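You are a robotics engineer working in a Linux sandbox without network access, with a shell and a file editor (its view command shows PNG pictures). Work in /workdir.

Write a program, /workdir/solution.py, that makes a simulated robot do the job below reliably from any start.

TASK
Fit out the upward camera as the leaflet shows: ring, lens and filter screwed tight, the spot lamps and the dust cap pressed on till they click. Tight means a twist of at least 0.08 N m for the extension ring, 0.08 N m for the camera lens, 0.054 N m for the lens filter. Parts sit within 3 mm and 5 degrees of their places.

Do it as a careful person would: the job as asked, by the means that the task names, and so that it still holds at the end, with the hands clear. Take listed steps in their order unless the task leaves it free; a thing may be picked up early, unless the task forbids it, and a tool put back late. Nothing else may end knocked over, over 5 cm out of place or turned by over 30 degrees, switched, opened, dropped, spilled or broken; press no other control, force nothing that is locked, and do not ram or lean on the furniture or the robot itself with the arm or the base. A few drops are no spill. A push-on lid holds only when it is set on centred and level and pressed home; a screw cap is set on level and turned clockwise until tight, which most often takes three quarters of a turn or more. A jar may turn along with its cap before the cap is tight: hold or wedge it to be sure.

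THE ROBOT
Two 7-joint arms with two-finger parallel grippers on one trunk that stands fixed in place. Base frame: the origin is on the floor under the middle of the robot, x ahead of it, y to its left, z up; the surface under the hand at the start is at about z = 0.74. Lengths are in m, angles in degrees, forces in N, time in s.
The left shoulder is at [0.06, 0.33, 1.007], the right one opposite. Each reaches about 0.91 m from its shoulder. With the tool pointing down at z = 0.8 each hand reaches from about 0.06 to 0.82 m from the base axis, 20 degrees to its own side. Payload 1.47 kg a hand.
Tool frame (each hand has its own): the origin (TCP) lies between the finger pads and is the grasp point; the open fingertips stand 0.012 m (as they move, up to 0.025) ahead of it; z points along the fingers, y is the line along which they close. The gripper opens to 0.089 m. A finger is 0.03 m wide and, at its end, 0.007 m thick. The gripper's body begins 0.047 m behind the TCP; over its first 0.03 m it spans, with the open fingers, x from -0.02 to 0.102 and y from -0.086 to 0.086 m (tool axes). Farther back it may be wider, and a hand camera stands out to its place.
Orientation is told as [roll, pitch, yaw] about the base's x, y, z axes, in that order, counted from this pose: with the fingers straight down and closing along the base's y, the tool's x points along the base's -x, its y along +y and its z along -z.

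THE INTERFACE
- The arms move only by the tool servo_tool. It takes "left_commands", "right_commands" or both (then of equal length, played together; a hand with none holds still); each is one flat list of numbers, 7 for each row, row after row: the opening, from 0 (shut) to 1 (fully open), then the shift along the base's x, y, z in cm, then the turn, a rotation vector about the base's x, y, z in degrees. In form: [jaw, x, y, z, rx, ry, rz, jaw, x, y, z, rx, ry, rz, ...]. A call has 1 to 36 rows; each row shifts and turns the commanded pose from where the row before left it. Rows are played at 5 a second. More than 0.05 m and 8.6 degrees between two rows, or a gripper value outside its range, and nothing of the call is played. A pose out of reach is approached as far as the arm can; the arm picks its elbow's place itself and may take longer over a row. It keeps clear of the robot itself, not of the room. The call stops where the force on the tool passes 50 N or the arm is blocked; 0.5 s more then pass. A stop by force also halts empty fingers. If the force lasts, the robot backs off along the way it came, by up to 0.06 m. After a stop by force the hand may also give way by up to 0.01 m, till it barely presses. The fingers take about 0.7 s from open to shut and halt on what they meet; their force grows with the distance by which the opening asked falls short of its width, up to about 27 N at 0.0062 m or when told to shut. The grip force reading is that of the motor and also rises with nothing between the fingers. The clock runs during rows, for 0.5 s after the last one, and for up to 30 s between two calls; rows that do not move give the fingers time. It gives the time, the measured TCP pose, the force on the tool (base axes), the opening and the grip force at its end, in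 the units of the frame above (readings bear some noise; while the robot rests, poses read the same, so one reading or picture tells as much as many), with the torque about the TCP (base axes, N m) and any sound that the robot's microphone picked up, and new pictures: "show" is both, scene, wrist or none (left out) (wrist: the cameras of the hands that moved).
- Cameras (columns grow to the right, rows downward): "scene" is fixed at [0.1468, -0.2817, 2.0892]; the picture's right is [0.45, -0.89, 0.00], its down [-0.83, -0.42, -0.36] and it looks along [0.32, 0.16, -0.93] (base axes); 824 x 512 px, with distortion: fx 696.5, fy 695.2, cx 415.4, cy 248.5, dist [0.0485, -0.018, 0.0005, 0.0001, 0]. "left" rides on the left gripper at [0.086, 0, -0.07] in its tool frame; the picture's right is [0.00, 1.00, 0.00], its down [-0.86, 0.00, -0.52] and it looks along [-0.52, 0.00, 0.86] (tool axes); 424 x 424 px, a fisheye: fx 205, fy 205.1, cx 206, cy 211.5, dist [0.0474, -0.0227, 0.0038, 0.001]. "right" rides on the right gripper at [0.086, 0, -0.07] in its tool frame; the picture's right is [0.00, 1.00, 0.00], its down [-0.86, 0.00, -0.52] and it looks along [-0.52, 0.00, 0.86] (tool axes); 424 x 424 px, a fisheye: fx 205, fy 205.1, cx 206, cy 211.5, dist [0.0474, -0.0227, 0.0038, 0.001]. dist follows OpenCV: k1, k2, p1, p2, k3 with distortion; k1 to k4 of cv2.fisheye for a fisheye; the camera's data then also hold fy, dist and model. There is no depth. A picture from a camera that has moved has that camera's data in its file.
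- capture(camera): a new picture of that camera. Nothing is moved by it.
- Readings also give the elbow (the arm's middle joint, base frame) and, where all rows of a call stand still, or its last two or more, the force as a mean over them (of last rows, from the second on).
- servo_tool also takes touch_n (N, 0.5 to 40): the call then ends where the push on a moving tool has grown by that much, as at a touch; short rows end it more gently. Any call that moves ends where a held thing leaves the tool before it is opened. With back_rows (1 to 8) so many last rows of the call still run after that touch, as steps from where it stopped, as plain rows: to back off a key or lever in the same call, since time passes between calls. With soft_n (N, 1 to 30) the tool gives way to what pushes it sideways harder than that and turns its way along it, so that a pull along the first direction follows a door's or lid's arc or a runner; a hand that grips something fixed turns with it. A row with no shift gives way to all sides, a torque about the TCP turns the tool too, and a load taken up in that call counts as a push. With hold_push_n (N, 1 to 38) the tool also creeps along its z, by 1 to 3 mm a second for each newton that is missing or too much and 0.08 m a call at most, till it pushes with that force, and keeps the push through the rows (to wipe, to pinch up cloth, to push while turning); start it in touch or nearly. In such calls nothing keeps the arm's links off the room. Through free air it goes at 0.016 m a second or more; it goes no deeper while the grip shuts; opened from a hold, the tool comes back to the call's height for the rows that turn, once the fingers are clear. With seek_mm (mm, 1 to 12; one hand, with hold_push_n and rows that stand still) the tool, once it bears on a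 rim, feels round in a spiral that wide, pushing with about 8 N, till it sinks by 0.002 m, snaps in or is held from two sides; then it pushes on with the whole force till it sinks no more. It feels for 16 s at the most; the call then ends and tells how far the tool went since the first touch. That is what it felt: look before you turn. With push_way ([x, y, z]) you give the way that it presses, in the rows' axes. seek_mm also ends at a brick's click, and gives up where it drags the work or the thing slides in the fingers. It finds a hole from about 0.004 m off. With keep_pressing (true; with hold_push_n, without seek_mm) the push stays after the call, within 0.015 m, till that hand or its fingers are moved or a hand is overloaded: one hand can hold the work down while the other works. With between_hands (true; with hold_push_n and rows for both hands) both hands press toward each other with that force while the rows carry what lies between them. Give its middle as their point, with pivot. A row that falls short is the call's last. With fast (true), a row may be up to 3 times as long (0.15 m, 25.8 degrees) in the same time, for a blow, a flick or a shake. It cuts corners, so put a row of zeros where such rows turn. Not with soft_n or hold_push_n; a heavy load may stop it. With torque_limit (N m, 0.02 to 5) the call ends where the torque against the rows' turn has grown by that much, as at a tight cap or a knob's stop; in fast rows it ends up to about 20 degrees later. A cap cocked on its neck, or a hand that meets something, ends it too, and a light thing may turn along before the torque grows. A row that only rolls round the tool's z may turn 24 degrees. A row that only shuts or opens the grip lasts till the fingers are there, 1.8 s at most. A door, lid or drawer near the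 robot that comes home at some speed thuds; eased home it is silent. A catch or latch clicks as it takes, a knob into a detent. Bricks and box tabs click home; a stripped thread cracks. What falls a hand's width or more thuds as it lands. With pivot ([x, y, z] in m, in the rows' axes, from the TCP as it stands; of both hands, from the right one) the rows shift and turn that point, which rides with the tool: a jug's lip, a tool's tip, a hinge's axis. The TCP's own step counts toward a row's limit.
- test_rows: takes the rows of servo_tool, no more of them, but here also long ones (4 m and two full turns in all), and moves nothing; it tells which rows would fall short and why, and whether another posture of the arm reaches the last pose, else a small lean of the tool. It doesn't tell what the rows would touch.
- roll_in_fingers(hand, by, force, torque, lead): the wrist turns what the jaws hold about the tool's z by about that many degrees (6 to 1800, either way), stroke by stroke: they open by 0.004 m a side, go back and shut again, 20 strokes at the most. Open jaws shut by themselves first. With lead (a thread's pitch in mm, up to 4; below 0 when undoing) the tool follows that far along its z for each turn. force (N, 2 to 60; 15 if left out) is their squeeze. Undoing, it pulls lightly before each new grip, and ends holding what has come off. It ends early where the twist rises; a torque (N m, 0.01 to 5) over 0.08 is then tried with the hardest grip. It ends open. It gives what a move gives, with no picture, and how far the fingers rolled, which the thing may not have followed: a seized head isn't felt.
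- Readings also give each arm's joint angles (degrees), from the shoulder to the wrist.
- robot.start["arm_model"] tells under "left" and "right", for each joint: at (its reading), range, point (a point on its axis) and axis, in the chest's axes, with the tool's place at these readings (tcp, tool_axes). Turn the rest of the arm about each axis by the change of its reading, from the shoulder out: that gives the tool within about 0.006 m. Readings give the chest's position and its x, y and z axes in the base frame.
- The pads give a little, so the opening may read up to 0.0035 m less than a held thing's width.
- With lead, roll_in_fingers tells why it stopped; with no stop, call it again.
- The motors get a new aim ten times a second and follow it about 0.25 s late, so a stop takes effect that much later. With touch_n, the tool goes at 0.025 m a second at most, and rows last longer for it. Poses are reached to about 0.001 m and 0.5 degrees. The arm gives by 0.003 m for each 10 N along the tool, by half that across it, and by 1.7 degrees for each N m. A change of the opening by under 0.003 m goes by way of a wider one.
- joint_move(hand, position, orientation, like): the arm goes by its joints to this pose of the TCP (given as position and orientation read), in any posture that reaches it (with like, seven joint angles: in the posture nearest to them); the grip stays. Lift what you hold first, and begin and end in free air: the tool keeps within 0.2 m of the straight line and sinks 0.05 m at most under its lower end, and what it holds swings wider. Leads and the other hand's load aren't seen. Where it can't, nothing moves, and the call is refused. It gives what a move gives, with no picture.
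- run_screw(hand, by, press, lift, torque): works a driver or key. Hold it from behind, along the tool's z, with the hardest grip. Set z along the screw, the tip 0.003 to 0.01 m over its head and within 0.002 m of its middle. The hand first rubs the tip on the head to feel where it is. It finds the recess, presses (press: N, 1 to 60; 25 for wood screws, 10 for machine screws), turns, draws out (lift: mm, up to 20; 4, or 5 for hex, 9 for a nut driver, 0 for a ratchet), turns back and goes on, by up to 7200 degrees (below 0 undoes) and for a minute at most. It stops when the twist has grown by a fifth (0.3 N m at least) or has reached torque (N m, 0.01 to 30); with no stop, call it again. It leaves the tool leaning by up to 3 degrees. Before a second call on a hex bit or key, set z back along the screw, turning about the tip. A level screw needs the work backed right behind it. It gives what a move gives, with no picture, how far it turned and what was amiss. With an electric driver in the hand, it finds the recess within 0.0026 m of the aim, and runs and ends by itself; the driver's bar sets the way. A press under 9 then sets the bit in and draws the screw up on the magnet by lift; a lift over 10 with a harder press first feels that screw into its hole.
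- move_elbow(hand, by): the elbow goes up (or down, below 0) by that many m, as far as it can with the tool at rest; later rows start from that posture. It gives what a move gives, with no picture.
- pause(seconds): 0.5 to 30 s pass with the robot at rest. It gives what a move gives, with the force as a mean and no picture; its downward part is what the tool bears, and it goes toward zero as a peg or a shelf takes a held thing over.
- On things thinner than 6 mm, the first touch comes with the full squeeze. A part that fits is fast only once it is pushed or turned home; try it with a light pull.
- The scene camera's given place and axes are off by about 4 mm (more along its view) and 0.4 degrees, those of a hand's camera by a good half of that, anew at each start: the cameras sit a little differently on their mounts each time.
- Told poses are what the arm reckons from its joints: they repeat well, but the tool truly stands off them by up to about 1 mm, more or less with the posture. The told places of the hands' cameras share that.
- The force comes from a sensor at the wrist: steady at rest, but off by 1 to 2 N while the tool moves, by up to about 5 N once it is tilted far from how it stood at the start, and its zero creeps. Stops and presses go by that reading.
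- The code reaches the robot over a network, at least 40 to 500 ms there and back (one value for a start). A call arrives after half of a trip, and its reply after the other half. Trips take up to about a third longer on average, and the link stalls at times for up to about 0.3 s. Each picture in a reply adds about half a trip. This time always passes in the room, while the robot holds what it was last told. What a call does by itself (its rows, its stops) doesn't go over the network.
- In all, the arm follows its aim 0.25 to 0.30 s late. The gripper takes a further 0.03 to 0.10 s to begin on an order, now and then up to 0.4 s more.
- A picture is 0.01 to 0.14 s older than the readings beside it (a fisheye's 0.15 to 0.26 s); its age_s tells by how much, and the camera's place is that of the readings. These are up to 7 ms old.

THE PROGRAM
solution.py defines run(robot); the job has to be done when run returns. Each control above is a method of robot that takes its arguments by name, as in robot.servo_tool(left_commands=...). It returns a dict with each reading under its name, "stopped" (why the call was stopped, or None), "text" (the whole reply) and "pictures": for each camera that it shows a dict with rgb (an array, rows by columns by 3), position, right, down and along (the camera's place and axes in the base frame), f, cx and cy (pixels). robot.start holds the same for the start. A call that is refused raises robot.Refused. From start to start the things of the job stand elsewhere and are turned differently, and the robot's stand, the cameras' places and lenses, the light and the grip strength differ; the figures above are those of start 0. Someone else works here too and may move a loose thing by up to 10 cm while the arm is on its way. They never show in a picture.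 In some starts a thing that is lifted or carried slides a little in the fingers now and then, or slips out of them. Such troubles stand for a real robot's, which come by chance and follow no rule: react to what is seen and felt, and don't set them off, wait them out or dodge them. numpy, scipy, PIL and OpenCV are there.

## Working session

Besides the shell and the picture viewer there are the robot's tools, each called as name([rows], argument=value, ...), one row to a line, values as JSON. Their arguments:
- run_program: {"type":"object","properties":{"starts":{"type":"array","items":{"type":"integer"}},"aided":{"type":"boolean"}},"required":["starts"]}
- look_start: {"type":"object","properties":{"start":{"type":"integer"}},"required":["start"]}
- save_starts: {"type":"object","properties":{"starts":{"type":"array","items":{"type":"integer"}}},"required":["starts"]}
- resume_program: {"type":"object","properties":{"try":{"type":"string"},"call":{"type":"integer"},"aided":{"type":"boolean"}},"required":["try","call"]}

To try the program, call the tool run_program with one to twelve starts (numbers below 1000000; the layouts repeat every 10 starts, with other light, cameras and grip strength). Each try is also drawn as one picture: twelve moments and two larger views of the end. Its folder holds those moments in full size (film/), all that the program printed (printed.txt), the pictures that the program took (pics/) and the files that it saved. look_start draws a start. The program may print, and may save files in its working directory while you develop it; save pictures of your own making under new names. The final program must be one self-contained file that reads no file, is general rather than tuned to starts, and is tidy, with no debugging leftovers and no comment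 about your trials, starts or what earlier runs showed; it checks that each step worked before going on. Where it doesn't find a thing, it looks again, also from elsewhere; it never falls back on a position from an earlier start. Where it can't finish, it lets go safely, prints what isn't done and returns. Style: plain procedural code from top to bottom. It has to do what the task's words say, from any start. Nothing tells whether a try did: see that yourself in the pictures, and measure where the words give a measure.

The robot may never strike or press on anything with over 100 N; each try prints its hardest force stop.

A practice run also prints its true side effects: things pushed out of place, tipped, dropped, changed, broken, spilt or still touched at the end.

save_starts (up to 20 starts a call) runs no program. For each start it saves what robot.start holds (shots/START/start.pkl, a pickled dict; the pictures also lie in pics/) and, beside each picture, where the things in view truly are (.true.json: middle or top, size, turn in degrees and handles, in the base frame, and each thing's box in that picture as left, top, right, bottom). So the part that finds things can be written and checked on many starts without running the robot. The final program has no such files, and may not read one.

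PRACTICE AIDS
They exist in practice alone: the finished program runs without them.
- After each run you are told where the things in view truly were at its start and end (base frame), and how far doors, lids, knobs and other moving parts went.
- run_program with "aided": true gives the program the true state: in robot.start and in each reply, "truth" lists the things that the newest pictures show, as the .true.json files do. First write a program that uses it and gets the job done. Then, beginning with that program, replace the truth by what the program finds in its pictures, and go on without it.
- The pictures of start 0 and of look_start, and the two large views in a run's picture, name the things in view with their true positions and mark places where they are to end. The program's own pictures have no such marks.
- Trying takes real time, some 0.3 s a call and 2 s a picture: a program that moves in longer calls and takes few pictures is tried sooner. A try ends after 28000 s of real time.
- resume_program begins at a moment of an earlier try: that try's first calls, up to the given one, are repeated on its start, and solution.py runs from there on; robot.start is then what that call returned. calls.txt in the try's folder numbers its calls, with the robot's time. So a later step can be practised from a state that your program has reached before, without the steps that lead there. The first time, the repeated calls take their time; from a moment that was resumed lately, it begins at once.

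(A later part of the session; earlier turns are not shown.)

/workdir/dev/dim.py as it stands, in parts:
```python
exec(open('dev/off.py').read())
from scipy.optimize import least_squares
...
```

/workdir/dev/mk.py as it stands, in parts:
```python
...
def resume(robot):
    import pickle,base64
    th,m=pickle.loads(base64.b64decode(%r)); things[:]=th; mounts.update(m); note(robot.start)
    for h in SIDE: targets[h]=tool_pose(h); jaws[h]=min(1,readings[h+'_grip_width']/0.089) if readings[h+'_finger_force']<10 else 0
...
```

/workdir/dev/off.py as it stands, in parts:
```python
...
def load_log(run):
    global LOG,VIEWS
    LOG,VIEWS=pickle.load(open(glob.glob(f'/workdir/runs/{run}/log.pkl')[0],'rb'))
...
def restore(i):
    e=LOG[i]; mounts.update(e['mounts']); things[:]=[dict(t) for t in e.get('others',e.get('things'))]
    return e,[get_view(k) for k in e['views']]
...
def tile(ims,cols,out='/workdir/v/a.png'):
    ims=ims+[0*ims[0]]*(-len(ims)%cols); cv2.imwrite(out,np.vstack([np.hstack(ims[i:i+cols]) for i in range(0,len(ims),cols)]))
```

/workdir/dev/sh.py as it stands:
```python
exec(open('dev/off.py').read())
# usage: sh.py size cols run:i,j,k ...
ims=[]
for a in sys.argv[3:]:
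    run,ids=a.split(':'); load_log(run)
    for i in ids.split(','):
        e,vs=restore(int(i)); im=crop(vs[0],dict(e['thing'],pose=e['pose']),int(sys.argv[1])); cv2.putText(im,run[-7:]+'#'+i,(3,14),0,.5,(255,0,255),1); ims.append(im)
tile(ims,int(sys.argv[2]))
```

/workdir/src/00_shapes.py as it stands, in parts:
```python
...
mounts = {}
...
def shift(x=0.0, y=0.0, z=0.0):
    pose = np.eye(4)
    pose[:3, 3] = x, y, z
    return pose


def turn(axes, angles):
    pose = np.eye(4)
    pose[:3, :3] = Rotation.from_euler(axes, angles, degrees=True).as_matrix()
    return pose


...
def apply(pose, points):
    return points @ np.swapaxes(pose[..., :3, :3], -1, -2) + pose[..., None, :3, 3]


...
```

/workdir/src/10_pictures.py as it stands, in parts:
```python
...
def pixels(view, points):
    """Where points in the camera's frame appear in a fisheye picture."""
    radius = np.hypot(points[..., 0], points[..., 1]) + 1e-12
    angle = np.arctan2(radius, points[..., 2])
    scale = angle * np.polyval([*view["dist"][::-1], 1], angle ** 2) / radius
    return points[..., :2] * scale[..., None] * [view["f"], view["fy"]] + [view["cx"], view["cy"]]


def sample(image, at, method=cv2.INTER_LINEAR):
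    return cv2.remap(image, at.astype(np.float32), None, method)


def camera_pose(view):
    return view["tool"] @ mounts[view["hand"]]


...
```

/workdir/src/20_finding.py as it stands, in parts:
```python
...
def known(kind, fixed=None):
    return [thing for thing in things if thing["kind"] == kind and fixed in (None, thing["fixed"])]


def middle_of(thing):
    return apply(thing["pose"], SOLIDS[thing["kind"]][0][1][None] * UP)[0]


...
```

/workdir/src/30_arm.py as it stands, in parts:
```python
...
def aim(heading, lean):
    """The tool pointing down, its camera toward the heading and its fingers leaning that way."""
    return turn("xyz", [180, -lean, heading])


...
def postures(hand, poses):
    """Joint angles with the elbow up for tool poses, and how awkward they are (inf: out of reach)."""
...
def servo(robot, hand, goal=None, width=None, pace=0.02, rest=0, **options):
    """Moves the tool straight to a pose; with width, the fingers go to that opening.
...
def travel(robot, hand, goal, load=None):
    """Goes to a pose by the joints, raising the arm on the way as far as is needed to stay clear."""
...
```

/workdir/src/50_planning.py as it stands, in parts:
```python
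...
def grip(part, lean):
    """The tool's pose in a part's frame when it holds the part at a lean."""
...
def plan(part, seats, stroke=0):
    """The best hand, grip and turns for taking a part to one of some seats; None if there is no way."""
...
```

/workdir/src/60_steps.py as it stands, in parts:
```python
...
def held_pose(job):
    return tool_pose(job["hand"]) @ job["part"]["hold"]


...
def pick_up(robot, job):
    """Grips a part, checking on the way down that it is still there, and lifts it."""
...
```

View /workdir/runs/016_start4/film.png

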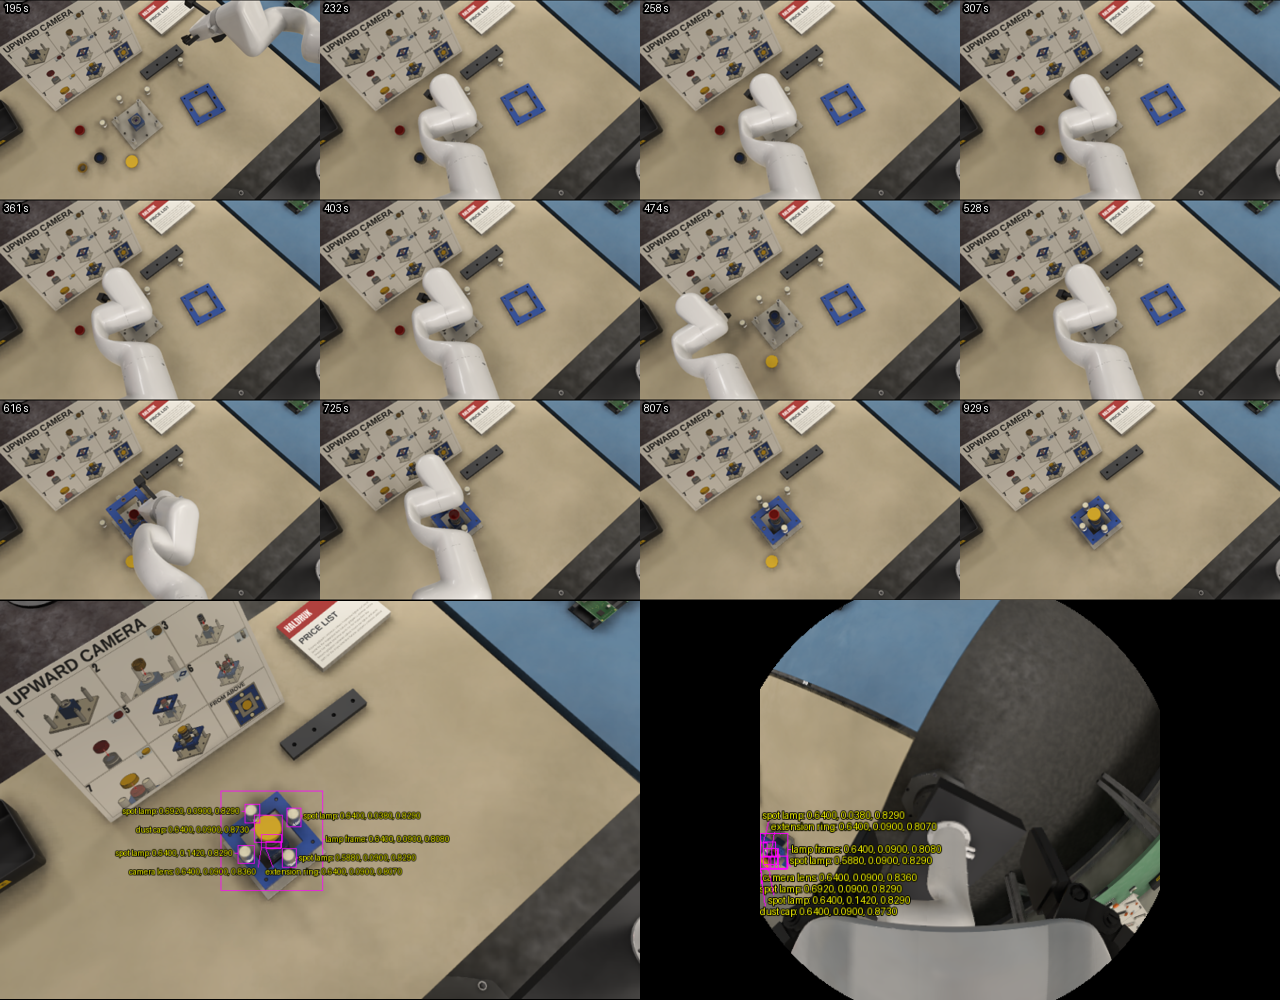

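```bash
cd /workdir && python3 dev/sh.py 330 5 016_start4:2,11,23,30,39,46,35,34,53,17
```

```text
(no output)
```

View /workdir/v/a.png

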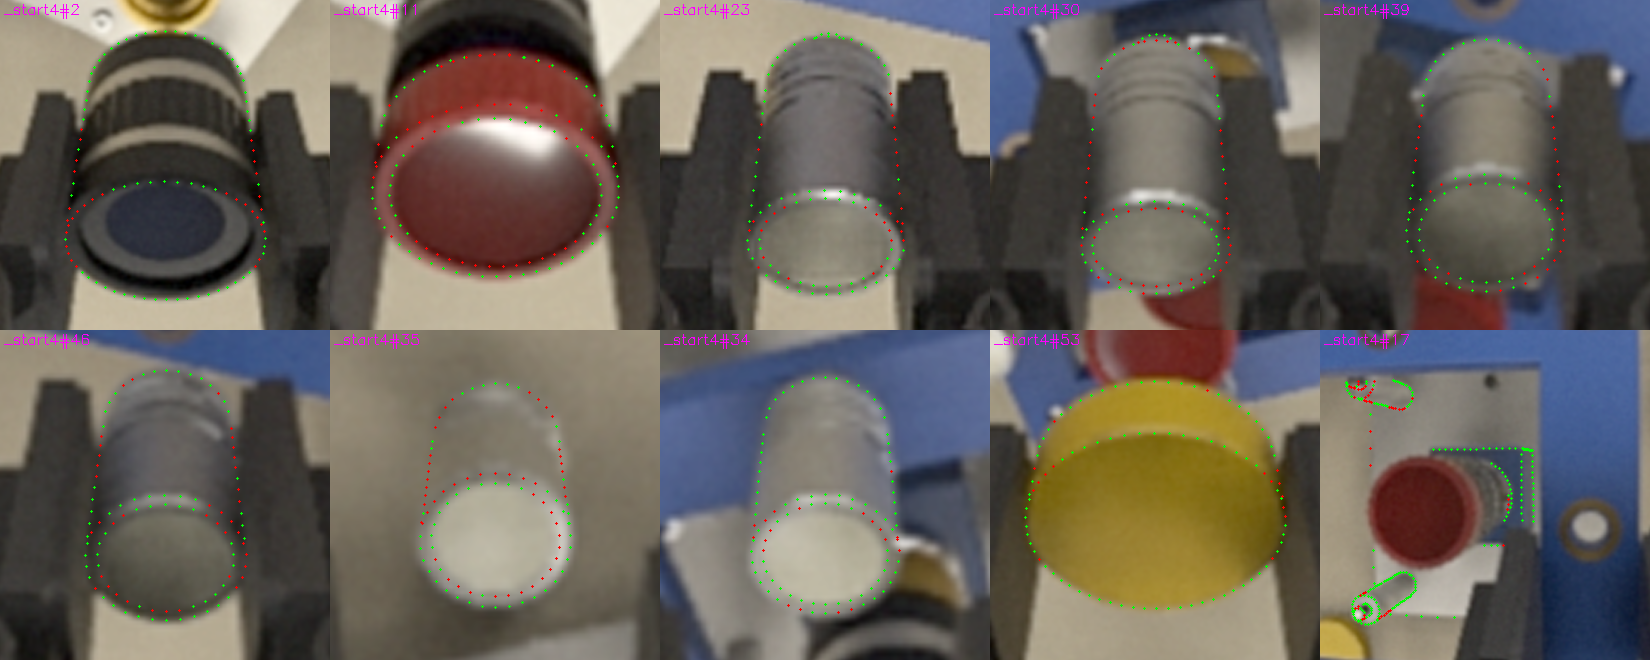

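```bash
cd /workdir && grep -n "joint_move\|capture" runs/016_start4/calls.txt | awk -F: '{print $2}' | awk '$2>625 && $2<665' | tr '\n' ';'; cat > dev/r5.py <<'E'
def run(robot):
    resume(robot)
    for kind in ('lamp','ring','lens','filter','cap'):
        part=max(known(kind),key=lambda t:t['pose'][1,3]); job=plan(part,[part['pose']]); print(kind,job['hand'],job['lean'])
        if job['hand']!='left': continue
        pick_up(robot,job)
        P=shift(0.42,0.02,1.0)@turn('z',0)
        travel(robot,'left',P@job['grip'],part); part['pose']=held_pose(job)
        servo(robot,'right',width=0.089); vs=[]
        for heading,lean in ((110,118),(130,118),(130,135)):
            T=shift(*middle_of(part))@aim(heading,lean)@shift(*-apply(mounts['right'],np.array([[0,-0.03,0.135]]))[0])
            print(postures('right',T[None]))
        break
E
cat > dev/t6.py <<'E'
exec(open('dev/off.py').read())
load_log('016_start4'); ims=[]
for i,lean in ((23,0),(25,0),(30,0),(39,10)):
    e,vs=restore(i); v=vs[0]; P=v['tool']@inv(grip(dict(kind='lamp',pose=np.eye(4)),lean)[0])
    Z,A=np.meshgrid(np.arange(0.052,0,-.0001),np.radians(np.arange(-75,75,.6)),indexing='ij'); r=0.0105
    a=pixels(v,apply(inv(camera_pose(v))@P,np.stack([r*np.cos(A),r*np.sin(A),Z],-1))); im=sample(v['rgb'][:,:,::-1].copy(),a,cv2.INTER_CUBIC)
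    for z in range(0,52,5): cv2.putText(im,'-%d'%z,(0,524-z*10),0,.4,(0,255,255),1)
    X,Y=np.meshgrid(np.arange(-.013,.013,.0001),np.arange(-.013,.013,.0001),indexing='ij')
    a=pixels(v,apply(inv(camera_pose(v))@P,np.stack([X,Y,0*X+.047],-1))); top=sample(v['rgb'][:,:,::-1].copy(),a,cv2.INTER_CUBIC); t2=top.copy()
    for r in (90,110): cv2.circle(t2,(130,130),r,(0,0,255),1)
    ims.append(np.hstack([im,np.vstack([top,t2])]))
tile(ims[:1]+ims[2:],3)
E
python3 dev/t6.py
```

```text
358 630.7 s capture;359 640.5 s joint_move;361 644.5 s joint_move;363 645.9 s capture;366 649.0 s capture;370 656.5 s joint_move;371 658.4 s joint_move;373 659.7 s capture;376 663.3 s capture;
```

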